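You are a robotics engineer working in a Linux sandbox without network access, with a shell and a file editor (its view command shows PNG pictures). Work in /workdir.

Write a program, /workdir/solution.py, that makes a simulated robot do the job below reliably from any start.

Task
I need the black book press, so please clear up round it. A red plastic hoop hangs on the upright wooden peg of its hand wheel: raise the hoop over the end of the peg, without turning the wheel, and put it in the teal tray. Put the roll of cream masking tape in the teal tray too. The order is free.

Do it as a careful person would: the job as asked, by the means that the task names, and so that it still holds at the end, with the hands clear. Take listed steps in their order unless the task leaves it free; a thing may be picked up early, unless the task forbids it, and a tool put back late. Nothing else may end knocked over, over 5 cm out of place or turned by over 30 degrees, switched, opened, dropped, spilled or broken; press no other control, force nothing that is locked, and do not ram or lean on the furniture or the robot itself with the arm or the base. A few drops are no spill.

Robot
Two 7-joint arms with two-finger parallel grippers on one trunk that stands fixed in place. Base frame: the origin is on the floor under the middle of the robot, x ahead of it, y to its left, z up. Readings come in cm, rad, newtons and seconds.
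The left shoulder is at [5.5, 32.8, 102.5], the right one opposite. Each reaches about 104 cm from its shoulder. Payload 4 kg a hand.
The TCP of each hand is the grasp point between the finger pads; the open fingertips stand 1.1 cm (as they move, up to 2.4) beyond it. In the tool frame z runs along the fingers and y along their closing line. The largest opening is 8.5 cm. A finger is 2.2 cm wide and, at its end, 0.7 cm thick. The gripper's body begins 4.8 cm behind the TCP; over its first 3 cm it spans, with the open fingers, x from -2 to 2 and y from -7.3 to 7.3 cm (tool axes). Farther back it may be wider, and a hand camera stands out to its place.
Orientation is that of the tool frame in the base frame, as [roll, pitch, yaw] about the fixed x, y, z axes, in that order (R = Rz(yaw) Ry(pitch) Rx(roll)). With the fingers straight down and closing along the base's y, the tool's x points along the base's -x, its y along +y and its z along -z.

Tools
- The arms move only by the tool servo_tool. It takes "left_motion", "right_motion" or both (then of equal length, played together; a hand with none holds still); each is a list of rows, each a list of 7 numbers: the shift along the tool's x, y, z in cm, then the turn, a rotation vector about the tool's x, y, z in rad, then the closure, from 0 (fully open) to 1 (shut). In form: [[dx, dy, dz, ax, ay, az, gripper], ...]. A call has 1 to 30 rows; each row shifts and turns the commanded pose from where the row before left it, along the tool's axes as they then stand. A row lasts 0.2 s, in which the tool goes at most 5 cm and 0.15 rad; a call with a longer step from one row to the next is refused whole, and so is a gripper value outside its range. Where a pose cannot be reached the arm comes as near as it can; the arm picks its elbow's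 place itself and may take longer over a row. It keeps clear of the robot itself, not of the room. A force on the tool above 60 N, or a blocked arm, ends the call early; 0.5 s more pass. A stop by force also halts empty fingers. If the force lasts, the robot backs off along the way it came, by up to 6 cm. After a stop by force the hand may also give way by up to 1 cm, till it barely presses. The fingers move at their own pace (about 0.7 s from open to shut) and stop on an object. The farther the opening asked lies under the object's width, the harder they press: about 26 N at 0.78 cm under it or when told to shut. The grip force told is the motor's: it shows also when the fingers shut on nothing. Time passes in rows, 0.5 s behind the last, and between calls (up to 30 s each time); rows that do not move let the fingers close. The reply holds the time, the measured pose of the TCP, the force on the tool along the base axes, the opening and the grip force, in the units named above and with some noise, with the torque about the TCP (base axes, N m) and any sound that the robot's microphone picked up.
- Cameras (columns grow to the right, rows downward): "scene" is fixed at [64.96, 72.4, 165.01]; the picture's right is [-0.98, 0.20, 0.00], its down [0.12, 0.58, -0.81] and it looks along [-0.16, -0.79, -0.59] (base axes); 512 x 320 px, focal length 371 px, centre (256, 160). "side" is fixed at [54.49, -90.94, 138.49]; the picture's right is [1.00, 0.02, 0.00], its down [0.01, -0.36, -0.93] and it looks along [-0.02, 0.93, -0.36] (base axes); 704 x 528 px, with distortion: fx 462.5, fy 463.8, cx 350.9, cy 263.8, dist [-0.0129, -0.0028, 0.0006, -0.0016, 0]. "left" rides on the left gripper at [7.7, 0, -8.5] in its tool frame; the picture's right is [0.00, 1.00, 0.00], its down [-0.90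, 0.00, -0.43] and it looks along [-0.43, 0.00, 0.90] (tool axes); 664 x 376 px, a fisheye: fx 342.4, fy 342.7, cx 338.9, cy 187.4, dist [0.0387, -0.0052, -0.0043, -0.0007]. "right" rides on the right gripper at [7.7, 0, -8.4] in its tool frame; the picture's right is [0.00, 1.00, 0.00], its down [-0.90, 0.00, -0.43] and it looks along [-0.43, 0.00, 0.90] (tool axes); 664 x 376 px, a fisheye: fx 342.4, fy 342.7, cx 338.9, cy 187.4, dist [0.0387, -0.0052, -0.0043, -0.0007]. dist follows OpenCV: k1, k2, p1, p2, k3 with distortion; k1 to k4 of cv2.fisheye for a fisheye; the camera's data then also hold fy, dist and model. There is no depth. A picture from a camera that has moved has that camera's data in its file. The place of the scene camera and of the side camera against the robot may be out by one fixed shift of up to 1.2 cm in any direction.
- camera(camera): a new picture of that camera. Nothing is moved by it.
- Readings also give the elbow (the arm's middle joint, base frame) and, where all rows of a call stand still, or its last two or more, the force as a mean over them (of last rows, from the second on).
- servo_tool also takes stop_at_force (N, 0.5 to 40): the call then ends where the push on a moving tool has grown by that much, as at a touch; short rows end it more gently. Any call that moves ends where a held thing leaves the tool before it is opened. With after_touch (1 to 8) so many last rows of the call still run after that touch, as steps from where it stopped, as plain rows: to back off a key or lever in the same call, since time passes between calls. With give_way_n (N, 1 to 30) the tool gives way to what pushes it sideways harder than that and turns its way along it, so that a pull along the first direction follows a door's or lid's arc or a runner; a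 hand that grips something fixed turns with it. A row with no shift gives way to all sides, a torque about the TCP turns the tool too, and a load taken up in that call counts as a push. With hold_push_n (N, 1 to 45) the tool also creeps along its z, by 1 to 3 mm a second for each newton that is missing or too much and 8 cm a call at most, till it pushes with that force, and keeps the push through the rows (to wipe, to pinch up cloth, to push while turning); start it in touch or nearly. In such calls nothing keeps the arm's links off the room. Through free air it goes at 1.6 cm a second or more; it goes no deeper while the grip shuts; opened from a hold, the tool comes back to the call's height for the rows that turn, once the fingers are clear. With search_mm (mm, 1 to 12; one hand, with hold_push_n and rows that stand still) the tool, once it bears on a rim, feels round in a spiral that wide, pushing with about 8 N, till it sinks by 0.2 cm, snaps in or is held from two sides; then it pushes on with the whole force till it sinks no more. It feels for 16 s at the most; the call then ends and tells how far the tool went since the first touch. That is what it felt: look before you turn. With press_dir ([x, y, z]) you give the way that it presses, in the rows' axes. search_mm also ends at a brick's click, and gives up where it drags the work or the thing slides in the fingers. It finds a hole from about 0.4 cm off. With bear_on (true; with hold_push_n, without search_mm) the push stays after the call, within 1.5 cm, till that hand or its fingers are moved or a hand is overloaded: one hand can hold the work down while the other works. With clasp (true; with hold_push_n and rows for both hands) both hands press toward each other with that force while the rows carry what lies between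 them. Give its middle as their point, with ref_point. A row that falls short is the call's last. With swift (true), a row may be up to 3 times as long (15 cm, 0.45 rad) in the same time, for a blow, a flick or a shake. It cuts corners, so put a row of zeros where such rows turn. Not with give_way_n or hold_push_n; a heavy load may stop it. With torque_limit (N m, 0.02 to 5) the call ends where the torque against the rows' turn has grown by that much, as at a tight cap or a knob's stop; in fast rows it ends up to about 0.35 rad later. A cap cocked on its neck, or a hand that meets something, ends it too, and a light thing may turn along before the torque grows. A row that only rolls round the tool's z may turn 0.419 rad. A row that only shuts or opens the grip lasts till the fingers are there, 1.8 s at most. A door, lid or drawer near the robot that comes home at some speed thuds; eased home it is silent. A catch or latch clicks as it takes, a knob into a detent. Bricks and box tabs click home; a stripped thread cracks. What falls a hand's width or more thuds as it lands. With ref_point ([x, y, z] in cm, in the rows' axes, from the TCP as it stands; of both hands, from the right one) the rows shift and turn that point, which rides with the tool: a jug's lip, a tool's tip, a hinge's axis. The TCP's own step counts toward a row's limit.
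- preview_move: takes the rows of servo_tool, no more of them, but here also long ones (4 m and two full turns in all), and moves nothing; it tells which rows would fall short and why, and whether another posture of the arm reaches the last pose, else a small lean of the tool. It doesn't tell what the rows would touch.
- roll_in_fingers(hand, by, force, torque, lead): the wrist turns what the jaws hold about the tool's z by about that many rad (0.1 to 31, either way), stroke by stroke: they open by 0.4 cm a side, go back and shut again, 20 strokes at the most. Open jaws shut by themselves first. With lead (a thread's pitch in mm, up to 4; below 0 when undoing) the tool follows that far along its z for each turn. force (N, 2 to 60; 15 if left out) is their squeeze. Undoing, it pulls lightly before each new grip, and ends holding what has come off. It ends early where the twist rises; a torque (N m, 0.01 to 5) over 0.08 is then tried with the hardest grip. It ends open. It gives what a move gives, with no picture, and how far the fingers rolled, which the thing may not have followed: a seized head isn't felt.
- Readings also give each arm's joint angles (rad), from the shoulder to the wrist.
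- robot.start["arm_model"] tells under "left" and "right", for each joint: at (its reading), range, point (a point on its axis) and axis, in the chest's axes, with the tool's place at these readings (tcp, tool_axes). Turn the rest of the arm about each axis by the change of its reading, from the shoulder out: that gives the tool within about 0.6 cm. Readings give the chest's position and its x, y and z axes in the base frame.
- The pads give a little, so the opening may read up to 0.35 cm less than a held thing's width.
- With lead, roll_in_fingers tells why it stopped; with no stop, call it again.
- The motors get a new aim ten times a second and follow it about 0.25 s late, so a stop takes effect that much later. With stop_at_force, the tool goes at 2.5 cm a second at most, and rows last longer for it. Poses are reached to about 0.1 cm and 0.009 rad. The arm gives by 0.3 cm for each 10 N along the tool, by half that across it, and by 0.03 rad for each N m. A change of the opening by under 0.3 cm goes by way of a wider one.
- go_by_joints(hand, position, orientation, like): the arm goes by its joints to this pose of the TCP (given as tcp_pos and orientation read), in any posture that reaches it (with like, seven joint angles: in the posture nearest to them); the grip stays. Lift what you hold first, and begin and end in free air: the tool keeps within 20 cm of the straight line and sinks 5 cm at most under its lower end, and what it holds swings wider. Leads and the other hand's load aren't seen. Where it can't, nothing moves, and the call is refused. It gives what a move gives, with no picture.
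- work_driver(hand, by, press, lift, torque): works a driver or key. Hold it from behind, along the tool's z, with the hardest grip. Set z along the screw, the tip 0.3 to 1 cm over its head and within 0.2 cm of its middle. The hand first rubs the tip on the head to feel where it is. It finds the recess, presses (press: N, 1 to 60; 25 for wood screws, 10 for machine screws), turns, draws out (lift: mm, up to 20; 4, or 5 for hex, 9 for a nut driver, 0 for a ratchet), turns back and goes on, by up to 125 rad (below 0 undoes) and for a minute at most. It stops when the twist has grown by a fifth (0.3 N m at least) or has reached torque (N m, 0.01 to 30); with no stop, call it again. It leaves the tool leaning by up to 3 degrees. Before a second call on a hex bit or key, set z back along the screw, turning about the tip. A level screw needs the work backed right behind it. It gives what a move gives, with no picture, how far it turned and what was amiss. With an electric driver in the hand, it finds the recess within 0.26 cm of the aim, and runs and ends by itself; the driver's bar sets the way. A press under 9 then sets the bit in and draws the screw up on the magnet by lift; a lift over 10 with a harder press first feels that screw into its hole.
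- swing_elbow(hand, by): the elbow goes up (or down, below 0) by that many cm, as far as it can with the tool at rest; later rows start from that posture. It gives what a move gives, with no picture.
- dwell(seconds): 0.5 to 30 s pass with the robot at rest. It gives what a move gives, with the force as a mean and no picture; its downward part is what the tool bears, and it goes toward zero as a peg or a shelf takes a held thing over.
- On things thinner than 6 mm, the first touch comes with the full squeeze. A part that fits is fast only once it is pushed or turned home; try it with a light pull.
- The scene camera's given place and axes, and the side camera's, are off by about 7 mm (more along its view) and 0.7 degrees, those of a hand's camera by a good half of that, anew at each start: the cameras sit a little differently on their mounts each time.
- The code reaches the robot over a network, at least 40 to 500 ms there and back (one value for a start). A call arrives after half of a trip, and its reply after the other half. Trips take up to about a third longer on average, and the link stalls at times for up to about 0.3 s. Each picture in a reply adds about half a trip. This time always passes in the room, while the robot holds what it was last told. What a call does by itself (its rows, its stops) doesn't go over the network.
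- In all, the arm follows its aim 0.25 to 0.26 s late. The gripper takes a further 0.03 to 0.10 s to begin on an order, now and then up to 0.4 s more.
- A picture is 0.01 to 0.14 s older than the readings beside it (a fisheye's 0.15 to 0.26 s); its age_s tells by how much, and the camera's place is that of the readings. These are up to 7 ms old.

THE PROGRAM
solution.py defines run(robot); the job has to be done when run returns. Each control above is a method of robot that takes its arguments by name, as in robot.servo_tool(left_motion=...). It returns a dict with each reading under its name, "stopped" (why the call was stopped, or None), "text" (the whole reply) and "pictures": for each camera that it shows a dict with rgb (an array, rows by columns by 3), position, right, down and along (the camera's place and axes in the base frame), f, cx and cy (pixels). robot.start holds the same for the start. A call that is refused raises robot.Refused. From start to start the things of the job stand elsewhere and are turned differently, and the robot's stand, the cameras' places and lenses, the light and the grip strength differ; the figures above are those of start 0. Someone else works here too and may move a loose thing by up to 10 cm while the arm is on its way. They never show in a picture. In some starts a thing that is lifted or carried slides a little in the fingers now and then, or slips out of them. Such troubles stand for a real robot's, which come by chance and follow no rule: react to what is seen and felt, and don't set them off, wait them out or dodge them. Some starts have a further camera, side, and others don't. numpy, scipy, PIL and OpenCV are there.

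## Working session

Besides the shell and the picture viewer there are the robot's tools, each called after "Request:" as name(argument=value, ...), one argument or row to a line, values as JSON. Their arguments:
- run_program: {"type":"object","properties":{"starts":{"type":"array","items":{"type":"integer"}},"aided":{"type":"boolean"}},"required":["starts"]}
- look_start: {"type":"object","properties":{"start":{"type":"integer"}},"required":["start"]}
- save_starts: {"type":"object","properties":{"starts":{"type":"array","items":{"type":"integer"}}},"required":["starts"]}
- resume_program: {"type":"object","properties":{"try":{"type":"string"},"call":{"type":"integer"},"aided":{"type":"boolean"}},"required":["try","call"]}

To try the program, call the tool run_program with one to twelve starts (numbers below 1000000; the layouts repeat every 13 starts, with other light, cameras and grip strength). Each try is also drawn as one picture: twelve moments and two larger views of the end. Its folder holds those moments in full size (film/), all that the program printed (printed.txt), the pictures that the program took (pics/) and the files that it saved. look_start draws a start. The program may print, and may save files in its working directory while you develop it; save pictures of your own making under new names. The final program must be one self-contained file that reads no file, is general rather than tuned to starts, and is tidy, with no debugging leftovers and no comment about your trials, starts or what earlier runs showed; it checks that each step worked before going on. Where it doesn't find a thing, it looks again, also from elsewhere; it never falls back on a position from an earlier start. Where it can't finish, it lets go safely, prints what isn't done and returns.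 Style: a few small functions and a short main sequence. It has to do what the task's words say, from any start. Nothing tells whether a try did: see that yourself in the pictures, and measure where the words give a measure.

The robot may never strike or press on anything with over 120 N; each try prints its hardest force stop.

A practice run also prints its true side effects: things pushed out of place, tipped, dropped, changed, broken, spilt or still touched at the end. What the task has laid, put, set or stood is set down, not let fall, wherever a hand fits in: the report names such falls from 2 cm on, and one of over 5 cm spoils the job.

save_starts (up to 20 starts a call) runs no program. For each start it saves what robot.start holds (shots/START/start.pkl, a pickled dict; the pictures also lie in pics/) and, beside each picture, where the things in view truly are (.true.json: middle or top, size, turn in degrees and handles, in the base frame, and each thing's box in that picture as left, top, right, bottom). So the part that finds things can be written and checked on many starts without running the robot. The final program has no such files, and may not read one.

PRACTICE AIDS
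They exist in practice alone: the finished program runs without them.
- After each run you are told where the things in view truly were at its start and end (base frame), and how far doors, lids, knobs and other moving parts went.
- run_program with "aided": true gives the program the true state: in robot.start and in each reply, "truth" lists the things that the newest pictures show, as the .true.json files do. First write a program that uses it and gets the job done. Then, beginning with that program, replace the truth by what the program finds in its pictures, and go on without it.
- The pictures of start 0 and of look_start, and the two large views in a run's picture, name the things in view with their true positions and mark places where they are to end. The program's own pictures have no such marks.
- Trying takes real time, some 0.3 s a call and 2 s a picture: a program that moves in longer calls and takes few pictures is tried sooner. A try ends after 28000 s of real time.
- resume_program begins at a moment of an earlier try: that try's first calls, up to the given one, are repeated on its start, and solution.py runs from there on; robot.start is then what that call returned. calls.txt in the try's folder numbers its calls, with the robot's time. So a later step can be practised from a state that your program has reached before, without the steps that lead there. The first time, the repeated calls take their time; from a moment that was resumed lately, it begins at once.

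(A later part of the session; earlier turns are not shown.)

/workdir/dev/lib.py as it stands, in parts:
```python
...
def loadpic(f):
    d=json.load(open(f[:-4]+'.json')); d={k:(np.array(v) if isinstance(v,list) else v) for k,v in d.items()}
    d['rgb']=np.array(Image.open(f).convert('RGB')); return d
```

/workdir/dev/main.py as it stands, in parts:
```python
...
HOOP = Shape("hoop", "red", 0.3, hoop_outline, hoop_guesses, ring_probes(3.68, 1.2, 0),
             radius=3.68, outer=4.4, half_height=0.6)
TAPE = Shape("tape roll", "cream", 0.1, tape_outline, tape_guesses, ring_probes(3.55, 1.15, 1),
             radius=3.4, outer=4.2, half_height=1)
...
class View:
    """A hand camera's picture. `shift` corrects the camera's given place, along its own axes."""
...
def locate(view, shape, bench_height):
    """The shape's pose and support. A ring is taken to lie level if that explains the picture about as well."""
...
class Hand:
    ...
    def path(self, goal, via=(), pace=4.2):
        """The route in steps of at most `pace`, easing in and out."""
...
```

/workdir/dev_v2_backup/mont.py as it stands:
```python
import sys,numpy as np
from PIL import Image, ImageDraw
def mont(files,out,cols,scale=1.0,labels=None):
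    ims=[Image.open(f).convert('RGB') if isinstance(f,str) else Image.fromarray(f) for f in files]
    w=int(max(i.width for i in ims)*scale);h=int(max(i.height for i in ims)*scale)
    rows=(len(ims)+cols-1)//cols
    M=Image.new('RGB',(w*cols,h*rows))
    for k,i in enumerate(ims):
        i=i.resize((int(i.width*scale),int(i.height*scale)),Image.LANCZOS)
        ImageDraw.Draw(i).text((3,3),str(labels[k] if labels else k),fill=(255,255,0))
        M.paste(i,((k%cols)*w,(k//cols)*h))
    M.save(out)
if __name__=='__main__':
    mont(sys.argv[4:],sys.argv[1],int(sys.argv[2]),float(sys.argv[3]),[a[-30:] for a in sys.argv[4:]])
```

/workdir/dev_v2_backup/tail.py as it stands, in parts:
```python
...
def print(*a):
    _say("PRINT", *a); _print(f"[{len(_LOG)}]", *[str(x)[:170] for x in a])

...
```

Request:
run_program(
  starts=[200,201,202,203,204,205,206,207,208,209,210,212],
)

```text
start 200: the program ran to its end; ended at 185 s after 77 calls; force stops 0; side effects: none; picture: runs/018_start200/film.png
truly, at the start (base frame, cm): plastic hoop middle [74.6, -8.0, 111.2], turned 90.0 degrees; finished tray top [61.9, -16.2, 86.4], turned 94.0 degrees; masking tape roll middle [66.4, 20.4, 87.0], turned 160.0 degrees; leather bookmark middle [58.8, -37.7, 86.1], turned -90.0 degrees; binding wire middle [58.8, 43.3, 86.5], turned -90.0 degrees; binding wire middle [62.3, 43.3, 86.5], turned -90.0 degrees; leather bookmark middle [64.3, -37.7, 86.1], turned -90.0 degrees; finished tray middle [61.9, -16.2, 87.7], turned 94.0 degrees
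truly, at the end (base frame, cm): plastic hoop middle [62.2, -20.8, 87.0], turned 34.0 degrees; finished tray top [61.9, -16.2, 86.4], turned 94.0 degrees; masking tape roll middle [61.7, -11.5, 87.4], turned -179.0 degrees; binding wire middle [58.8, 43.3, 86.5], turned -90.0 degrees; leather bookmark middle [58.8, -37.7, 86.1], turned -90.0 degrees; binding wire middle [62.3, 43.3, 86.5], turned -90.0 degrees; leather bookmark middle [64.3, -37.7, 86.1], turned -90.0 degrees; song page block middle [60.3, 62.3, 86.2], turned -90.0 degrees; hot foil stamper lever middle [87.4, -52.0, 116.9], turned to -0.0 degrees (shut 0.0, open 70.0)
truly, parts that move: hot foil stamper lever turns from 0 (shut) to 70 (open) degrees: -0 at the start, -0 to -0 on the way, -0 at the end; wire closer lever turns from 0 (shut) to 60 (open) degrees: -0 at the start, -0 to -0 on the way, -0 at the end; book press crank wheel turns from 0 (shut) to 1080 (open) degrees: 0 at the start, 0 to 0 on the way, 0 at the end; book press platen slides from 0 (shut) to 59 (open) mm: 0 at the start, 0 to 0 on the way, 0 at the end; book press rubber pad slides from 0 (shut) to 12 (open) mm: -0 at the start, -0 to -0 on the way, -0 at the end; hot foil stamper ram slides from 0 (shut) to 34 (open) mm: 0 at the start, 0 to 0 on the way, 0 at the end; wire closer ram slides from 0 (shut) to 32 (open) mm: 0 at the start, 0 to 0 on the way, 0 at the end

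start 201: the program ran to its end; ended at 188 s after 77 calls; force stops 0; side effects: none; picture: runs/018_start201/film.png
truly, at the start (base frame, cm): plastic hoop middle [69.6, -3.0, 111.2], turned 90.0 degrees; finished tray top [59.6, -28.7, 86.4], turned -51.0 degrees; masking tape roll middle [76.1, 25.6, 87.0], turned 160.0 degrees; binding wire middle [53.8, 29.1, 86.5], turned -90.0 degrees; binding wire middle [57.3, 29.1, 86.5], turned -90.0 degrees; finished tray middle [59.6, -28.7, 87.7], turned -51.0 degrees; song page block middle [55.3, 48.1, 86.2], turned -90.0 degrees; leather bookmark middle [53.8, -51.9, 86.1], turned -90.0 degrees; leather bookmark middle [59.3, -51.9, 86.1], turned -90.0 degrees; glued journal middle [57.3, -7.9, 86.7], turned -90.0 degrees
truly, at the end (base frame, cm): plastic hoop middle [62.5, -32.3, 87.0], turned 29.0 degrees; finished tray top [59.4, -28.5, 86.4], turned -51.0 degrees; masking tape roll middle [56.5, -25.1, 87.4], turned 111.0 degrees; song page block middle [55.3, 48.1, 86.2], turned -90.0 degrees; leather bookmark middle [53.8, -51.9, 86.1], turned -90.0 degrees; binding wire middle [53.8, 29.1, 86.5], turned -90.0 degrees; hot foil stamper lever middle [82.4, -47.0, 116.9], turned to -0.0 degrees (shut 0.0, open 70.0); leather bookmark middle [59.3, -51.9, 86.1], turned -90.0 degrees; binding wire middle [57.3, 29.1, 86.5], turned -90.0 degrees; finished tray middle [59.4, -28.5, 87.7], turned -51.0 degrees; wire closer lever middle [85.1, 45.0, 114.8], turned to -0.0 degrees (shut 0.0, open 60.0); sketch page block middle [55.3, 65.1, 86.2], turned -90.0 degrees; hot foil stamper ram middle [79.3, -47.0, 95.3], slid to 0.0 (shut 0.0, open 3.4); wire closer ram middle [82.3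, 45.0, 95.9], slid to 0.0 (shut 0.0, open 3.2)
truly, parts that move: wire closer lever turns from 0 (shut) to 60 (open) degrees: -0 at the start, -0 to -0 on the way, -0 at the end; wire closer ram slides from 0 (shut) to 32 (open) mm: 0 at the start, 0 to 0 on the way, 0 at the end; hot foil stamper lever turns from 0 (shut) to 70 (open) degrees: -0 at the start, -0 to -0 on the way, -0 at the end; hot foil stamper ram slides from 0 (shut) to 34 (open) mm: 0 at the start, 0 to 0 on the way, 0 at the end; book press crank wheel turns from 0 (shut) to 1080 (open) degrees: 0 at the start, 0 to 0 on the way, 0 at the end; book press platen slides from 0 (shut) to 59 (open) mm: 0 at the start, 0 to 0 on the way, 0 at the end; book press rubber pad slides from 0 (shut) to 12 (open) mm: -0 at the start, -0 to -0 on the way, -0 at the end; hot foil stamper power switch turns from -25 (shut) to 25 (open) degrees: -25 at the start, -25 to -25 on the way, -25 at the end

start 202: the program ran to its end; ended at 307 s after 113 calls; force stops 0; side effects: none; picture: runs/018_start202/film.png
truly, at the start (base frame, cm): plastic hoop middle [74.6, -8.0, 111.2], turned 90.0 degrees; finished tray top [58.8, -34.5, 86.4], turned 98.0 degrees; masking tape roll middle [78.0, 24.3, 87.0], turned -100.0 degrees; finished tray middle [58.8, -34.5, 87.7], turned 98.0 degrees; binding wire middle [58.8, 24.4, 86.5], turned -90.0 degrees; song page block middle [60.3, 43.4, 86.2], turned -90.0 degrees; binding wire middle [62.3, 24.4, 86.5], turned -90.0 degrees; leather bookmark middle [58.8, -56.6, 86.1], turned -90.0 degrees; glued journal middle [62.3, -12.6, 86.7], turned -90.0 degrees; sketch page block middle [60.3, 60.4, 86.2], turned -90.0 degrees; leather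 bookmark middle [64.3, -56.6, 86.1], turned -90.0 degrees
truly, at the end (base frame, cm): plastic hoop middle [59.6, -39.3, 87.0], turned 23.0 degrees; finished tray top [58.7, -34.3, 86.4], turned 98.0 degrees; masking tape roll middle [58.3, -29.8, 87.4], turned 92.0 degrees; finished tray middle [58.7, -34.3, 87.7], turned 98.0 degrees; song page block middle [60.3, 43.4, 86.2], turned -90.0 degrees; leather bookmark middle [58.8, -56.6, 86.1], turned -90.0 degrees; binding wire middle [58.8, 24.4, 86.5], turned -90.0 degrees; sketch page block middle [60.3, 60.4, 86.2], turned -90.0 degrees; leather bookmark middle [64.3, -56.6, 86.1], turned -90.0 degrees; binding wire middle [62.3, 24.4, 86.5], turned -90.0 degrees; hot foil stamper lever middle [87.4, -52.0, 116.9], turned to -0.0 degrees (shut 0.0, open 70.0)
truly, parts that move: hot foil stamper lever turns from 0 (shut) to 70 (open) degrees: -0 at the start, -0 to -0 on the way, -0 at the end; wire closer lever turns from 0 (shut) to 60 (open) degrees: -0 at the start, -0 to -0 on the way, -0 at the end; book press crank wheel turns from 0 (shut) to 1080 (open) degrees: 0 at the start, 0 to 0 on the way, 0 at the end; book press platen slides from 0 (shut) to 59 (open) mm: 0 at the start, 0 to 0 on the way, 0 at the end; book press rubber pad slides from 0 (shut) to 12 (open) mm: -0 at the start, -0 to -0 on the way, -0 at the end; hot foil stamper ram slides from 0 (shut) to 34 (open) mm: 0 at the start, 0 to 0 on the way, 0 at the end; wire closer ram slides from 0 (shut) to 32 (open) mm: 0 at the start, 0 to 0 on the way, 0 at the end; hot foil stamper power switch turns from -25 (shut) to 25 (open) degrees: -25 at the start, -25 to -25 on the way, -25 at the end
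Looking again: the left hand did not get where it was to go: stopped in row 9 (left hand): the held thing left the tool; the commanded pose is now the measured one.

start 203: the program ran to its end; ended at 260 s after 96 calls; force stops 0; side effects: none; picture: runs/018_start203/film.png
truly, at the start (base frame, cm): plastic hoop middle [69.6, -3.0, 111.2], turned 90.0 degrees; finished tray top [56.4, -13.7, 86.4], turned 20.0 degrees; masking tape roll middle [70.7, 18.0, 87.0], turned 147.0 degrees; leather bookmark middle [53.8, -35.9, 86.1], turned -90.0 degrees; binding wire middle [53.8, 45.1, 86.5], turned -90.0 degrees; leather bookmark middle [59.3, -35.9, 86.1], turned -90.0 degrees; binding wire middle [57.3, 45.1, 86.5], turned -90.0 degrees; finished tray middle [56.4, -13.7, 87.7], turned 20.0 degrees; glued journal middle [57.3, 8.1, 86.7], turned -90.0 degrees; song page block middle [55.3, 64.1, 86.2], turned -90.0 degrees
truly, at the end (base frame, cm): plastic hoop middle [52.0, -15.2, 87.0], turned -33.0 degrees; finished tray top [56.4, -13.8, 86.4], turned 20.0 degrees; masking tape roll middle [60.9, -11.9, 87.4], turned 122.0 degrees; binding wire middle [53.8, 45.1, 86.5], turned -90.0 degrees; leather bookmark middle [53.8, -35.9, 86.1], turned -90.0 degrees; binding wire middle [57.3, 45.1, 86.5], turned -90.0 degrees; leather bookmark middle [59.3, -35.9, 86.1], turned -90.0 degrees; hot foil stamper lever middle [82.4, -47.0, 116.9], turned to -0.0 degrees (shut 0.0, open 70.0); wire closer lever middle [85.1, 45.0, 114.8], turned to -0.0 degrees (shut 0.0, open 60.0); song page block middle [55.3, 64.1, 86.2], turned -90.0 degrees; hot foil stamper ram middle [79.3, -47.0, 95.3], slid to 0.0 (shut 0.0, open 3.4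); wire closer ram middle [82.3, 45.0, 95.9], slid to 0.0 (shut 0.0, open 3.2); finished tray middle [56.4, -13.8, 87.7], turned 20.0 degrees
truly, parts that move: wire closer lever turns from 0 (shut) to 60 (open) degrees: -0 at the start, -0 to -0 on the way, -0 at the end; wire closer ram slides from 0 (shut) to 32 (open) mm: 0 at the start, 0 to 0 on the way, 0 at the end; hot foil stamper lever turns from 0 (shut) to 70 (open) degrees: -0 at the start, -0 to -0 on the way, -0 at the end; hot foil stamper ram slides from 0 (shut) to 34 (open) mm: 0 at the start, 0 to 0 on the way, 0 at the end; book press crank wheel turns from 0 (shut) to 1080 (open) degrees: 0 at the start, 0 to 0 on the way, 0 at the end; book press platen slides from 0 (shut) to 59 (open) mm: 0 at the start, 0 to 0 on the way, 0 at the end; book press rubber pad slides from 0 (shut) to 12 (open) mm: -0 at the start, -0 to -0 on the way, -0 at the end
Looking again: the fingers did not get hold of the tape roll.

start 204: the program ran to its end; ended at 212 s after 78 calls; force stops 0; side effects: none; picture: runs/018_start204/film.png
truly, at the start (base frame, cm): plastic hoop middle [74.6, -8.0, 111.2], turned 90.0 degrees; finished tray top [78.5, -30.3, 86.4], turned -169.0 degrees; masking tape roll middle [64.6, 8.1, 87.0], turned -20.0 degrees; binding wire middle [62.8, 29.0, 86.5], turned -90.0 degrees; binding wire middle [66.3, 29.0, 86.5], turned -90.0 degrees; song page block middle [64.3, 48.0, 86.2], turned -90.0 degrees; leather bookmark middle [62.8, -52.0, 86.1], turned -90.0 degrees; leather bookmark middle [68.3, -52.0, 86.1], turned -90.0 degrees
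truly, at the end (base frame, cm): plastic hoop middle [83.2, -29.3, 87.0], turned 126.0 degrees; finished tray top [78.2, -30.5, 86.4], turned -169.0 degrees; masking tape roll middle [73.7, -31.4, 87.4], turned -61.0 degrees; song page block middle [64.3, 48.0, 86.2], turned -90.0 degrees; leather bookmark middle [62.8, -52.0, 86.1], turned -90.0 degrees; binding wire middle [62.8, 29.0, 86.5], turned -90.0 degrees; binding wire middle [66.3, 29.0, 86.5], turned -90.0 degrees; leather bookmark middle [68.3, -52.0, 86.1], turned -90.0 degrees; hot foil stamper lever middle [87.4, -52.0, 116.9], turned to -0.0 degrees (shut 0.0, open 70.0)
truly, parts that move: hot foil stamper lever turns from 0 (shut) to 70 (open) degrees: -0 at the start, -0 to -0 on the way, -0 at the end; wire closer lever turns from 0 (shut) to 60 (open) degrees: -0 at the start, -0 to -0 on the way, -0 at the end; book press crank wheel turns from 0 (shut) to 1080 (open) degrees: 0 at the start, 0 to 0 on the way, 0 at the end; book press platen slides from 0 (shut) to 59 (open) mm: 0 at the start, 0 to 0 on the way, 0 at the end; book press rubber pad slides from 0 (shut) to 12 (open) mm: -0 at the start, -0 to -0 on the way, -0 at the end; hot foil stamper ram slides from 0 (shut) to 34 (open) mm: 0 at the start, 0 to 0 on the way, 0 at the end; wire closer ram slides from 0 (shut) to 32 (open) mm: 0 at the start, 0 to 0 on the way, 0 at the end; card stock cupboard door turns from 0 (shut) to 110 (open) degrees: 0 at the start, 0 to 0 on the way, 0 at the end

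start 205: the program ran to its end; ended at 200 s after 77 calls; force stops 0; side effects: none; picture: runs/018_start205/film.png
truly, at the start (base frame, cm): plastic hoop middle [69.6, -3.0, 111.2], turned 90.0 degrees; finished tray top [53.1, -35.1, 86.4], turned 95.0 degrees; masking tape roll middle [69.5, 16.8, 87.0], turned -117.0 degrees; finished tray middle [53.1, -35.1, 87.7], turned 95.0 degrees; binding wire middle [53.8, 22.8, 86.5], turned -90.0 degrees; song page block middle [55.3, 41.8, 86.2], turned -90.0 degrees; binding wire middle [57.3, 22.8, 86.5], turned -90.0 degrees; glued journal middle [57.3, -14.2, 86.7], turned -90.0 degrees; leather bookmark middle [53.8, -58.2, 86.1], turned -90.0 degrees; sketch page block middle [55.3, 58.8, 86.2], turned -90.0 degrees; leather bookmark middle [59.3, -58.2, 86.1], turned -90.0 degrees
truly, at the end (base frame, cm): plastic hoop middle [53.5, -39.8, 87.0], turned 34.0 degrees; finished tray top [53.1, -35.0, 86.4], turned 94.0 degrees; masking tape roll middle [52.8, -30.5, 87.4], turned -168.0 degrees; finished tray middle [53.1, -35.0, 87.7], turned 94.0 degrees; song page block middle [55.3, 41.8, 86.2], turned -90.0 degrees; hot foil stamper lever middle [82.4, -47.0, 116.9], turned to -0.0 degrees (shut 0.0, open 70.0); leather bookmark middle [53.8, -58.2, 86.1], turned -90.0 degrees; sketch page block middle [55.3, 58.8, 86.2], turned -90.0 degrees; binding wire middle [53.8, 22.8, 86.5], turned -90.0 degrees; leather bookmark middle [59.3, -58.2, 86.1], turned -90.0 degrees; binding wire middle [57.3, 22.8, 86.5], turned -90.0 degrees; wire closer lever middle [85.1, 45.0, 114.8], turned to -0.0 degrees (shut 0.0, open 60.0); hot foil stamper ram middle [79.3, -47.0, 95.3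], slid to 0.0 (shut 0.0, open 3.4); wire closer ram middle [82.3, 45.0, 95.9], slid to 0.0 (shut 0.0, open 3.2)
truly, parts that move: wire closer lever turns from 0 (shut) to 60 (open) degrees: -0 at the start, -0 to -0 on the way, -0 at the end; wire closer ram slides from 0 (shut) to 32 (open) mm: 0 at the start, 0 to 0 on the way, 0 at the end; hot foil stamper lever turns from 0 (shut) to 70 (open) degrees: -0 at the start, -0 to -0 on the way, -0 at the end; hot foil stamper ram slides from 0 (shut) to 34 (open) mm: 0 at the start, 0 to 0 on the way, 0 at the end; book press crank wheel turns from 0 (shut) to 1080 (open) degrees: 0 at the start, 0 to 0 on the way, 0 at the end; book press platen slides from 0 (shut) to 59 (open) mm: 0 at the start, 0 to 0 on the way, 0 at the end; book press rubber pad slides from 0 (shut) to 12 (open) mm: -0 at the start, -0 to -0 on the way, -0 at the end; hot foil stamper power switch turns from -25 (shut) to 25 (open) degrees: -25 at the start, -25 to -25 on the way, -25 at the end

start 206: the program ran to its end; ended at 335 s after 125 calls; force stops 0; side effects: none; picture: runs/018_start206/film.png
truly, at the start (base frame, cm): plastic hoop middle [69.6, -3.0, 111.2], turned 90.0 degrees; finished tray top [72.3, -24.6, 86.4], turned -10.0 degrees; masking tape roll middle [77.8, 25.0, 87.0], turned 6.0 degrees; leather bookmark middle [53.8, -32.9, 86.1], turned -90.0 degrees; binding wire middle [53.8, 48.1, 86.5], turned -90.0 degrees; leather bookmark middle [59.3, -32.9, 86.1], turned -90.0 degrees; binding wire middle [57.3, 48.1, 86.5], turned -90.0 degrees; glued journal middle [57.3, 11.1, 86.7], turned -90.0 degrees; finished tray middle [72.3, -24.6, 87.7], turned -10.0 degrees
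truly, at the end (base frame, cm): plastic hoop middle [67.8, -23.9, 87.0], turned -127.0 degrees; finished tray top [72.6, -24.8, 86.4], turned -9.0 degrees; masking tape roll middle [77.0, -25.6, 87.4], turned -52.0 degrees; binding wire middle [53.8, 48.1, 86.5], turned -90.0 degrees; binding wire middle [57.3, 48.1, 86.5], turned -90.0 degrees; leather bookmark middle [53.8, -32.9, 86.1], turned -90.0 degrees; hot foil stamper lever middle [82.4, -47.0, 116.9], turned to -0.0 degrees (shut 0.0, open 70.0); leather bookmark middle [59.3, -32.9, 86.1], turned -90.0 degrees; wire closer lever middle [85.1, 45.0, 114.8], turned to -0.0 degrees (shut 0.0, open 60.0); hot foil stamper ram middle [79.3, -47.0, 95.3], slid to 0.0 (shut 0.0, open 3.4); song page block middle [55.3, 67.1, 86.2], turned -90.0 degrees; wire closer ram middle [82.3, 45.0, 95.9], slid to 0.0 (shut 0.0, open 3.2)
truly, parts that move: wire closer lever turns from 0 (shut) to 60 (open) degrees: -0 at the start, -0 to -0 on the way, -0 at the end; wire closer ram slides from 0 (shut) to 32 (open) mm: 0 at the start, 0 to 0 on the way, 0 at the end; hot foil stamper lever turns from 0 (shut) to 70 (open) degrees: -0 at the start, -0 to -0 on the way, -0 at the end; hot foil stamper ram slides from 0 (shut) to 34 (open) mm: 0 at the start, 0 to 0 on the way, 0 at the end; book press crank wheel turns from 0 (shut) to 1080 (open) degrees: 0 at the start, 0 to 0 on the way, 0 at the end; book press platen slides from 0 (shut) to 59 (open) mm: 0 at the start, 0 to 0 on the way, 0 at the end; book press rubber pad slides from 0 (shut) to 12 (open) mm: -0 at the start, -0 to -0 on the way, -0 at the end
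Looking again: the right hand did not get where it was to go: stopped in row 1 (right hand): the held thing left the tool; the commanded pose is now the measured one.

start 207: the program ran to its end; ended at 188 s after 77 calls; force stops 0; side effects: none; picture: runs/018_start207/film.png
truly, at the start (base frame, cm): plastic hoop middle [74.6, -8.0, 111.2], turned 90.0 degrees; finished tray top [60.6, -17.2, 86.4], turned -149.0 degrees; masking tape roll middle [69.0, 51.4, 87.0], turned -6.0 degrees; leather bookmark middle [58.8, -34.4, 86.1], turned -90.0 degrees; binding wire middle [58.8, 46.6, 86.5], turned -90.0 degrees; leather bookmark middle [64.3, -34.4, 86.1], turned -90.0 degrees; finished tray middle [60.6, -17.2, 87.7], turned -149.0 degrees; binding wire middle [62.3, 46.6, 86.5], turned -90.0 degrees; glued journal middle [62.3, 9.6, 86.7], turned -90.0 degrees
truly, at the end (base frame, cm): plastic hoop middle [56.7, -20.0, 87.0], turned -19.0 degrees; finished tray top [60.8, -16.7, 86.4], turned -149.0 degrees; masking tape roll middle [64.8, -14.3, 87.4], turned -58.0 degrees; binding wire middle [58.8, 46.6, 86.5], turned -90.0 degrees; leather bookmark middle [58.8, -34.4, 86.1], turned -90.0 degrees; binding wire middle [62.3, 46.6, 86.5], turned -90.0 degrees; leather bookmark middle [64.3, -34.4, 86.1], turned -90.0 degrees; hot foil stamper lever middle [87.4, -52.0, 116.9], turned to -0.0 degrees (shut 0.0, open 70.0); song page block middle [60.3, 65.6, 86.2], turned -90.0 degrees; finished tray middle [60.8, -16.7, 87.7], turned -149.0 degrees
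truly, parts that move: hot foil stamper lever turns from 0 (shut) to 70 (open) degrees: -0 at the start, -0 to -0 on the way, -0 at the end; wire closer lever turns from 0 (shut) to 60 (open) degrees: -0 at the start, -0 to -0 on the way, -0 at the end; book press crank wheel turns from 0 (shut) to 1080 (open) degrees: 0 at the start, 0 to 0 on the way, 0 at the end; book press platen slides from 0 (shut) to 59 (open) mm: 0 at the start, 0 to 0 on the way, 0 at the end; book press rubber pad slides from 0 (shut) to 12 (open) mm: -0 at the start, -0 to -0 on the way, -0 at the end; hot foil stamper ram slides from 0 (shut) to 34 (open) mm: 0 at the start, 0 to 0 on the way, 0 at the end; wire closer ram slides from 0 (shut) to 32 (open) mm: 0 at the start, 0 to 0 on the way, 0 at the end; page punch ram slides from 0 (shut) to 27 (open) mm: 0 at the start, 0 to 0 on the way, 0 at the end

start 208: the program ran to its end; ended at 217 s after 77 calls; force stops 0; side effects: none; picture: runs/018_start208/film.png
truly, at the start (base frame, cm): plastic hoop middle [69.6, -3.0, 111.2], turned 90.0 degrees; finished tray top [59.3, -28.9, 86.4], turned 71.0 degrees; masking tape roll middle [59.7, 15.0, 87.0], turned 70.0 degrees; binding wire middle [53.8, 28.2, 86.5], turned -90.0 degrees; binding wire middle [57.3, 28.2, 86.5], turned -90.0 degrees; finished tray middle [59.3, -28.9, 87.7], turned 71.0 degrees; song page block middle [55.3, 47.2, 86.2], turned -90.0 degrees; leather bookmark middle [53.8, -52.8, 86.1], turned -90.0 degrees; leather bookmark middle [59.3, -52.8, 86.1], turned -90.0 degrees; glued journal middle [57.3, -8.8, 86.7], turned -90.0 degrees; sketch page block middle [55.3, 64.2, 86.2], turned -90.0 degrees
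truly, at the end (base frame, cm): plastic hoop middle [57.8, -33.3, 87.0], turned 15.0 degrees; finished tray top [59.3, -28.9, 86.4], turned 71.0 degrees; masking tape roll middle [60.8, -24.7, 87.4], turned 97.0 degrees; song page block middle [55.3, 47.2, 86.2], turned -90.0 degrees; leather bookmark middle [53.8, -52.8, 86.1], turned -90.0 degrees; binding wire middle [53.8, 28.2, 86.5], turned -90.0 degrees; hot foil stamper lever middle [82.4, -47.0, 116.9], turned to -0.0 degrees (shut 0.0, open 70.0); finished tray middle [59.3, -28.9, 87.7], turned 71.0 degrees; binding wire middle [57.3, 28.2, 86.5], turned -90.0 degrees; leather bookmark middle [59.3, -52.8, 86.1], turned -90.0 degrees; wire closer lever middle [85.1, 45.0, 114.8], turned to -0.0 degrees (shut 0.0, open 60.0); sketch page block middle [55.3, 64.2, 86.2], turned -90.0 degrees; hot foil stamper ram middle [79.3, -47.0, 95.3], slid to 0.0 (shut 0.0, open 3.4); wire closer ram middle [82.3, 45.0, 95.9], slid to 0.0 (shut 0.0, open 3.2)
truly, parts that move: wire closer lever turns from 0 (shut) to 60 (open) degrees: -0 at the start, -0 to -0 on the way, -0 at the end; wire closer ram slides from 0 (shut) to 32 (open) mm: 0 at the start, 0 to 0 on the way, 0 at the end; hot foil stamper lever turns from 0 (shut) to 70 (open) degrees: -0 at the start, -0 to -0 on the way, -0 at the end; hot foil stamper ram slides from 0 (shut) to 34 (open) mm: 0 at the start, 0 to 0 on the way, 0 at the end; book press crank wheel turns from 0 (shut) to 1080 (open) degrees: 0 at the start, 0 to 0 on the way, 0 at the end; book press platen slides from 0 (shut) to 59 (open) mm: 0 at the start, 0 to 0 on the way, 0 at the end; book press rubber pad slides from 0 (shut) to 12 (open) mm: -0 at the start, -0 to -0 on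 the way, -0 at the end

start 209: the program ran to its end; ended at 236 s after 98 calls; force stops 0; side effects: none; picture: runs/018_start209/film.png
truly, at the start (base frame, cm): plastic hoop middle [74.6, -18.0, 111.2], turned 90.0 degrees; finished tray top [63.6, -19.3, 86.4], turned 79.0 degrees; masking tape roll middle [59.0, 16.7, 87.0], turned -6.0 degrees; binding wire middle [58.8, 38.1, 86.5], turned -90.0 degrees; leather bookmark middle [58.8, -42.9, 86.1], turned -90.0 degrees; binding wire middle [62.3, 38.1, 86.5], turned -90.0 degrees; leather bookmark middle [64.3, -42.9, 86.1], turned -90.0 degrees; finished tray middle [63.6, -19.3, 87.7], turned 79.0 degrees; song page block middle [60.3, 57.1, 86.2], turned -90.0 degrees
truly, at the end (base frame, cm): plastic hoop middle [62.6, -24.0, 87.0], turned 24.0 degrees; finished tray top [63.5, -19.0, 86.4], turned 78.0 degrees; masking tape roll middle [64.6, -14.7, 87.4], turned 14.0 degrees; leather bookmark middle [58.8, -42.9, 86.1], turned -90.0 degrees; binding wire middle [58.8, 38.1, 86.5], turned -90.0 degrees; binding wire middle [62.3, 38.1, 86.5], turned -90.0 degrees; leather bookmark middle [64.3, -42.9, 86.1], turned -90.0 degrees; song page block middle [60.3, 57.1, 86.2], turned -90.0 degrees; finished tray middle [63.5, -19.0, 87.7], turned 78.0 degrees
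truly, parts that move: wire closer lever turns from 0 (shut) to 60 (open) degrees: -0 at the start, -0 to -0 on the way, -0 at the end; wire closer ram slides from 0 (shut) to 32 (open) mm: 0 at the start, 0 to 0 on the way, 0 at the end; book press crank wheel turns from 0 (shut) to 1080 (open) degrees: 0 at the start, 0 to 0 on the way, 0 at the end; book press platen slides from 0 (shut) to 59 (open) mm: 0 at the start, 0 to 0 on the way, 0 at the end; book press rubber pad slides from 0 (shut) to 12 (open) mm: -0 at the start, -0 to -0 on the way, -0 at the end; card stock cupboard door turns from 0 (shut) to 110 (open) degrees: 0 at the start, 0 to 0 on the way, 0 at the end
Looking again: the right hand did not get where it was to go: stopped in row 12 (right hand): the held thing left the tool; the commanded pose is now the measured one.

start 210: the program ran to its end; ended at 246 s after 78 calls; force stops 0; side effects: none; picture: runs/018_start210/film.png
truly, at the start (base frame, cm): plastic hoop middle [74.6, -3.0, 111.2], turned 90.0 degrees; finished tray top [63.0, -11.1, 86.4], turned 90.0 degrees; masking tape roll middle [84.8, 29.7, 87.0], turned -28.0 degrees; leather bookmark middle [58.8, -32.1, 86.1], turned -90.0 degrees; binding wire middle [58.8, 48.9, 86.5], turned -90.0 degrees; leather bookmark middle [64.3, -32.1, 86.1], turned -90.0 degrees; binding wire middle [62.3, 48.9, 86.5], turned -90.0 degrees; glued journal middle [62.3, 11.9, 86.7], turned -90.0 degrees; finished tray middle [63.0, -11.1, 87.7], turned 90.0 degrees
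truly, at the end (base frame, cm): plastic hoop middle [63.0, -15.7, 87.0], turned 33.0 degrees; finished tray top [63.0, -11.1, 86.4], turned 90.0 degrees; masking tape roll middle [63.0, -6.5, 87.4], turned -37.0 degrees; binding wire middle [58.8, 48.9, 86.5], turned -90.0 degrees; leather bookmark middle [58.8, -32.1, 86.1], turned -90.0 degrees; binding wire middle [62.3, 48.9, 86.5], turned -90.0 degrees; leather bookmark middle [64.3, -32.1, 86.1], turned -90.0 degrees; hot foil stamper lever middle [87.4, -47.0, 116.9], turned to -0.0 degrees (shut 0.0, open 70.0)
truly, parts that move: hot foil stamper lever turns from 0 (shut) to 70 (open) degrees: -0 at the start, -0 to -0 on the way, -0 at the end; book press crank wheel turns from 0 (shut) to 1080 (open) degrees: 0 at the start, 0 to 0 on the way, 0 at the end; wire closer lever turns from 0 (shut) to 60 (open) degrees: -0 at the start, -0 to -0 on the way, -0 at the end; book press platen slides from 0 (shut) to 59 (open) mm: 0 at the start, 0 to 0 on the way, 0 at the end; book press rubber pad slides from 0 (shut) to 12 (open) mm: -0 at the start, -0 to -0 on the way, -0 at the end; hot foil stamper ram slides from 0 (shut) to 34 (open) mm: 0 at the start, 0 to 0 on the way, 0 at the end; wire closer ram slides from 0 (shut) to 32 (open) mm: 0 at the start, 0 to 0 on the way, 0 at the end

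start 212: the program ran to its end; ended at 436 s after 144 calls; force stops 0; side effects: none; picture: runs/018_start212/film.png
truly, at the start (base frame, cm): plastic hoop middle [69.6, -3.0, 111.2], turned 90.0 degrees; finished tray top [63.9, -26.8, 86.4], turned -17.0 degrees; masking tape roll middle [72.4, 18.0, 87.0], turned 46.0 degrees; binding wire middle [53.8, 38.7, 86.5], turned -90.0 degrees; leather bookmark middle [53.8, -42.3, 86.1], turned -90.0 degrees; binding wire middle [57.3, 38.7, 86.5], turned -90.0 degrees; leather bookmark middle [59.3, -42.3, 86.1], turned -90.0 degrees; finished tray middle [63.9, -26.8, 87.7], turned -17.0 degrees; song page block middle [55.3, 57.7, 86.2], turned -90.0 degrees
truly, at the end (base frame, cm): plastic hoop middle [68.4, -28.1, 87.0], turned 97.0 degrees; finished tray top [63.3, -26.9, 86.4], turned -18.0 degrees; masking tape roll middle [59.0, -25.5, 87.4], turned -89.0 degrees; binding wire middle [53.8, 38.7, 86.5], turned -90.0 degrees; leather bookmark middle [53.8, -42.3, 86.1], turned -90.0 degrees; binding wire middle [57.3, 38.7, 86.5], turned -90.0 degrees; leather bookmark middle [59.3, -42.3, 86.1], turned -90.0 degrees; hot foil stamper lever middle [82.4, -47.0, 116.9], turned to -0.0 degrees (shut 0.0, open 70.0); song page block middle [55.3, 57.7, 86.2], turned -90.0 degrees; wire closer lever middle [85.1, 45.0, 114.8], turned to -0.0 degrees (shut 0.0, open 60.0); finished tray middle [63.3, -26.9, 87.7], turned -18.0 degrees; hot foil stamper ram middle [79.3, -47.0, 95.3], slid to 0.0 (shut 0.0, open 3.4); wire closer ram middle [82.3, 45.0, 95.9], slid to 0.0 (shut 0.0, open 3.2)
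truly, parts that move: wire closer lever turns from 0 (shut) to 60 (open) degrees: -0 at the start, -0 to -0 on the way, -0 at the end; wire closer ram slides from 0 (shut) to 32 (open) mm: 0 at the start, 0 to 0 on the way, 0 at the end; hot foil stamper lever turns from 0 (shut) to 70 (open) degrees: -0 at the start, -0 to -0 on the way, -0 at the end; hot foil stamper ram slides from 0 (shut) to 34 (open) mm: 0 at the start, 0 to 0 on the way, 0 at the end; book press crank wheel turns from 0 (shut) to 1080 (open) degrees: 0 at the start, 0 to 0 on the way, 0 at the end; book press platen slides from 0 (shut) to 59 (open) mm: 0 at the start, 0 to 0 on the way, 0 at the end; book press rubber pad slides from 0 (shut) to 12 (open) mm: -0 at the start, -0 to -0 on the way, -0 at the end; hot foil stamper power switch turns from -25 (shut) to 25 (open) degrees: -25 at the start, -25 to -25 on the way, -25 at the end
Looking again: the fingers did not get hold of the tape roll.
Looking again: the left hand did not get where it was to go: stopped in row 4 (left hand): the held thing left the tool; the commanded pose is now the measured one.
```

```bash
cd /workdir/dev && ls ../runs/018_start200/film | tr '\n' ' '; python3 - <<'EOF'
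from lib import *
from PIL import Image
S=(200,201,202,203,204,205,206,207,208,209,210,212)
ims=[np.array(Image.open(f'/workdir/runs/018_start{s}/film.png').convert('RGB').crop((960,400,1280,600))) for s in S]
mont(ims,'m1.png',4,1.0,S)
print()
for s in (202,203,206,209,212):
    fs=sorted(glob.glob(f'/workdir/runs/018_start{s}/pics/*_[lr]*.png'))
    print(s)
    for f in fs[12:]:
        p=loadpic(f); v=View(p)
        if p['position'][2]>122 and p['along'][0]<0.2: continue
        a,sa=locate(v,TAPE,85.9); h,sh=locate(v,HOOP,85.9)
        print(f"   {os.path.basename(f)[:5]} cam{np.round(p['position']).astype(int)}",f"tape{np.round(a[:3,3])}" if sa>0.6 else '-',f"hoop{np.round(h[:3,3])}" if sh>0.6 else '-')
EOF
```

```text
00_0s.png 01_21s.png 02_34s.png 03_51s.png 04_65s.png 05_79s.png 06_94s.png 07_105s.png 08_124s.png 09_141s.png 10_160s.png 11_185s.png 
202
   030_r cam[ 61   0 123] - hoop[ 75.  -8. 111.]
   043_r cam[ 66 -33 104] - -
   057_l cam[ 52  22 131] tape[78. 24. 87.] -
   059_r cam[ 52 -22 131] tape[78. 24. 87.] -
   068_l cam[ 73  24 107] tape[78. 24. 87.] -
   078_l cam[ 58 -33 107] - hoop[ 60. -40.  87.]
   080_l cam[ 62   0 107] - -
   082_l cam[ 58 -34 108] - hoop[ 59. -40.  87.]
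   085_l cam[ 62  -1 108] - -
   087_l cam[ 58 -34 107] - hoop[ 60. -40.  87.]
   090_l cam[ 62  -1 107] - -
   099_l cam[ 52  22 131] - -
   101_r cam[ 52 -22 131] tape[60. -1. 88.] -
   109_r cam[ 63   7 105] tape[60. -1. 87.] -
   118_r cam[ 56 -38 104] - hoop[ 60. -39.  87.]
   131_l cam[ 52  22 132] tape[ 58. -30.  88.] -
   133_r cam[ 52 -22 131] tape[ 58. -30.  88.] -
203
   032_r cam[ 56   5 123] - hoop[ 70.  -3. 111.]
   046_r cam[ 61 -17 104] - hoop[ 53. -16.  95.]
   060_l cam[ 51  22 131] tape[71. 18. 87.] hoop[ 53. -20.  81.]
   062_r cam[ 52 -22 131] tape[71. 18. 88.] hoop[ 52. -15.  87.]
   071_l cam[ 71  29 104] tape[71. 18. 87.] -
   084_l cam[ 51  22 131] tape[76. 18. 87.] hoop[ 53. -17.  85.]
   086_r cam[ 52 -22 131] tape[76. 17. 88.] hoop[ 52. -15.  87.]
   095_l cam[ 71  27 104] tape[76. 18. 87.] -
   102_l cam[ 60  -2 103] - -
   114_l cam[ 51  22 131] tape[ 61. -12.  88.] -
   117_r cam[ 52 -22 131] tape[ 61. -12.  88.] hoop[ 52. -15.  88.]
206
   032_r cam[ 56   4 123] - hoop[ 69.  -3. 111.]
   047_r cam[ 67 -32 104] - hoop[ 68. -24.  95.]
   062_l cam[ 51  22 131] tape[78. 25. 87.] hoop[ 69. -25.  85.]
   064_r cam[ 52 -22 132] tape[78. 25. 88.] hoop[ 68. -24.  87.]
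   073_l cam[ 78  20 106] tape[78. 25. 86.] -
   081_l cam[ 56 -12 105] - -
   093_l cam[ 52  22 131] tape[56. -5. 86.] -
   095_r cam[ 52 -22 131] - hoop[ 68. -24.  87.]
   103_r cam[ 60  -9 106] tape[56. -5. 87.] -
   117_l cam[ 51  22 131] tape[57. -7. 87.] hoop[ 70. -26.  84.]
   119_r cam[ 52 -22 131] tape[56. -8. 87.] hoop[ 68. -24.  87.]
   127_r cam[ 62 -10 106] tape[56. -8. 87.] hoop[ 68. -24.  87.]
   134_r cam[ 77 -32 106] - -
   146_l cam[ 51  22 131] tape[ 78. -25.  87.] -
   148_r cam[ 51 -22 131] tape[ 77. -25.  88.] hoop[ 68. -24.  87.]
209
   031_r cam[ 57 -10 119] - hoop[ 75. -18. 111.]
   043_r cam[ 67 -15 103] - hoop[ 63. -24.  94.]
   057_l cam[ 52  22 131] tape[59. 17. 87.] -
   059_r cam[ 51 -22 131] tape[59. 16. 87.] hoop[ 63. -24.  87.]
   068_r cam[ 62  12 106] tape[59. 17. 87.] -
   083_l cam[ 52  22 131] - -
   086_r cam[ 51 -22 131] tape[61.  2. 89.] hoop[ 63. -24.  87.]
   094_l cam[ 58   1 108] tape[61.  2. 88.] -
   101_l cam[ 65 -20 106] - hoop[ 63. -24.  87.]
   113_l cam[ 51  22 131] tape[ 65. -14.  88.] -
   115_r cam[ 51 -22 131] tape[ 65. -15.  88.] hoop[ 63. -24.  87.]
212
   032_r cam[ 56   5 123] - hoop[ 69.  -3. 111.]
   045_r cam[ 64 -21 104] - hoop[ 68. -28.  94.]
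   059_l cam[ 51  22 131] tape[72. 18. 88.] hoop[ 68. -28.  87.]
   061_r cam[ 51 -22 131] tape[72. 18. 87.] hoop[ 68. -28.  87.]
   070_l cam[ 69  17 107] tape[72. 18. 87.] -
   083_l cam[ 51  22 131] tape[77. 21. 88.] hoop[ 68. -28.  87.]
   085_r cam[ 51 -22 131] tape[77. 21. 87.] hoop[ 68. -28.  87.]
   094_l cam[ 75  19 107] tape[78. 21. 87.] -
   107_l cam[ 52  22 131] tape[75. 18. 88.] hoop[ 68. -28.  87.]
   109_r cam[ 51 -22 131] tape[74. 18. 87.] hoop[ 68. -28.  87.]
   119_l cam[ 72  16 107] tape[75. 18. 87.] -
   126_l cam[ 58 -30 106] - hoop[ 68. -28.  87.]
   128_l cam[ 59  13 105] - -
   139_l cam[ 51  22 131] tape[55. 18. 87.] hoop[ 68. -28.  87.]
   141_r cam[ 51 -22 131] tape[54. 18. 88.] hoop[ 68. -28.  87.]
   150_r cam[ 50  21 106] tape[55. 17. 87.] -
   158_r cam[ 64 -30 105] - hoop[ 69. -28.  87.]
   169_l cam[ 51  22 131] tape[ 59. -25.  88.] hoop[ 68. -28.  87.]
   171_r cam[ 51 -22 131] tape[ 58. -25.  88.] hoop[ 68. -28.  87.]
```

View /workdir/dev/m1.png

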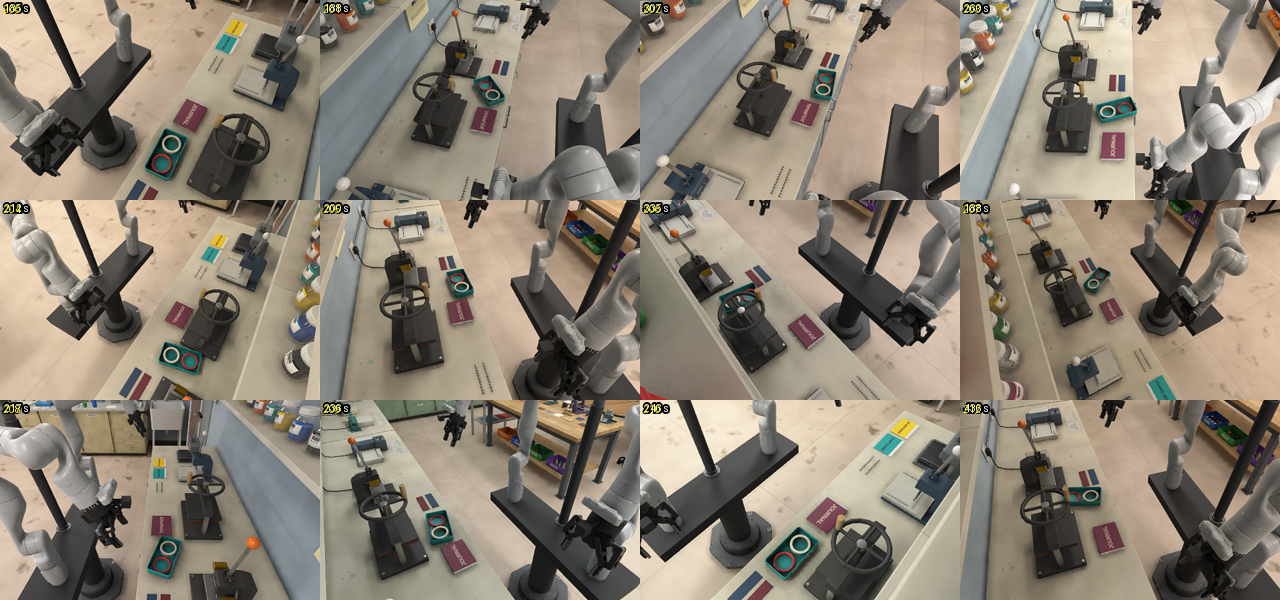

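```bash
cd /workdir && md5sum solution.py && wc -l solution.py && python3 -m py_compile solution.py && echo compiled && grep -nE "truth|open\(|pickle|imwrite|\.save\(|np\.load|json" solution.py; ls runs | tail -3; ls runs/018 | head -30; tail -60 solution.py
```

```text
fa164bbc698616805945c3ecc7bcc0df  solution.py
783 solution.py
compiled
018_start209
018_start210
018_start212
        hand.creep(raised(hand.pose, bench.height + FINGERTIP - 1.5 - hand.pose[2, 3]), force=4, pace=0.25)
    hand.set_fingers(max(hand.gap + 0.5, RELEASE_GAP))
    hand.creep(backed(hand.pose, 5))
    hand.creep(raised(hand.pose, np.clip(bench.height + 12 - hand.pose[2, 3], 1, 6)))


def stow(ring, scene, hands):
    """Moves the ring into the tray or, if no hand reaches both, to where the other hand can take it on."""
    for other, pose in scene.others(ring):
        if scene.on_wheel(other):
            to_other = np.linalg.norm(CELLS - pose[:2, 3], axis=-1) - other.outer
            np.minimum(scene.bench.to_machine, to_other, out=scene.bench.to_machine)
    relay = relay_place(ring, scene, hands)
    plan = plan_pick(ring, scene, hands, relay)
    if plan.cost > HOPELESS:
        raise Setback(f"no hand can get at the {ring.name}")
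    for hand in hands:
        if hand is not plan.hand:
            hand.move(hand.rest_pose())
    try:
        pick(plan, ring, scene)
        deliver(plan, ring, scene, relay)
    finally:
        let_go(plan.hand, scene.bench)
        travel(plan.hand, plan.hand.lookout(), scene.bench)


def clear_up(robot, hands):
    """Looks and stows, over and over, until both rings were set down and are seen in the tray. Gives those left."""
    undone, set_down, turns = RINGS, set(), Counter()
    for _ in range(ROUNDS):
        try:
            scene = Scene(hands)
            undone = [ring for ring in RINGS if not (ring in set_down and scene.stowed(ring))]
            if not undone:
                break
            ring = min(undone, key=lambda ring: (ring not in scene.rings, turns[ring] // 3))
            turns[ring] += 1
            if ring not in scene.rings:
                raise Setback(f"the {ring.name} is not to be seen")
            set_down.discard(ring)
            stow(ring, scene, hands)
            set_down.add(ring)
        except (Setback, robot.Refused) as setback:
            print(f"Looking again: {setback}.")
    return undone


def run(robot):
    hands, undone = [Hand(robot, "left"), Hand(robot, "right")], RINGS
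    try:
        for hand in hands:
            hand.get_ready()
        undone = clear_up(robot, hands)
        for hand in hands:
            hand.creep(hand.rest_pose(), force=20, pace=4)
    except (Setback, robot.Refused) as setback:
        print(f"Stopping: {setback}.")
    for ring in undone:
        print(f"Not done: the {ring.name} is not known to be set down in the tray.")ls: cannot access 'runs/018': No such file or directory
```

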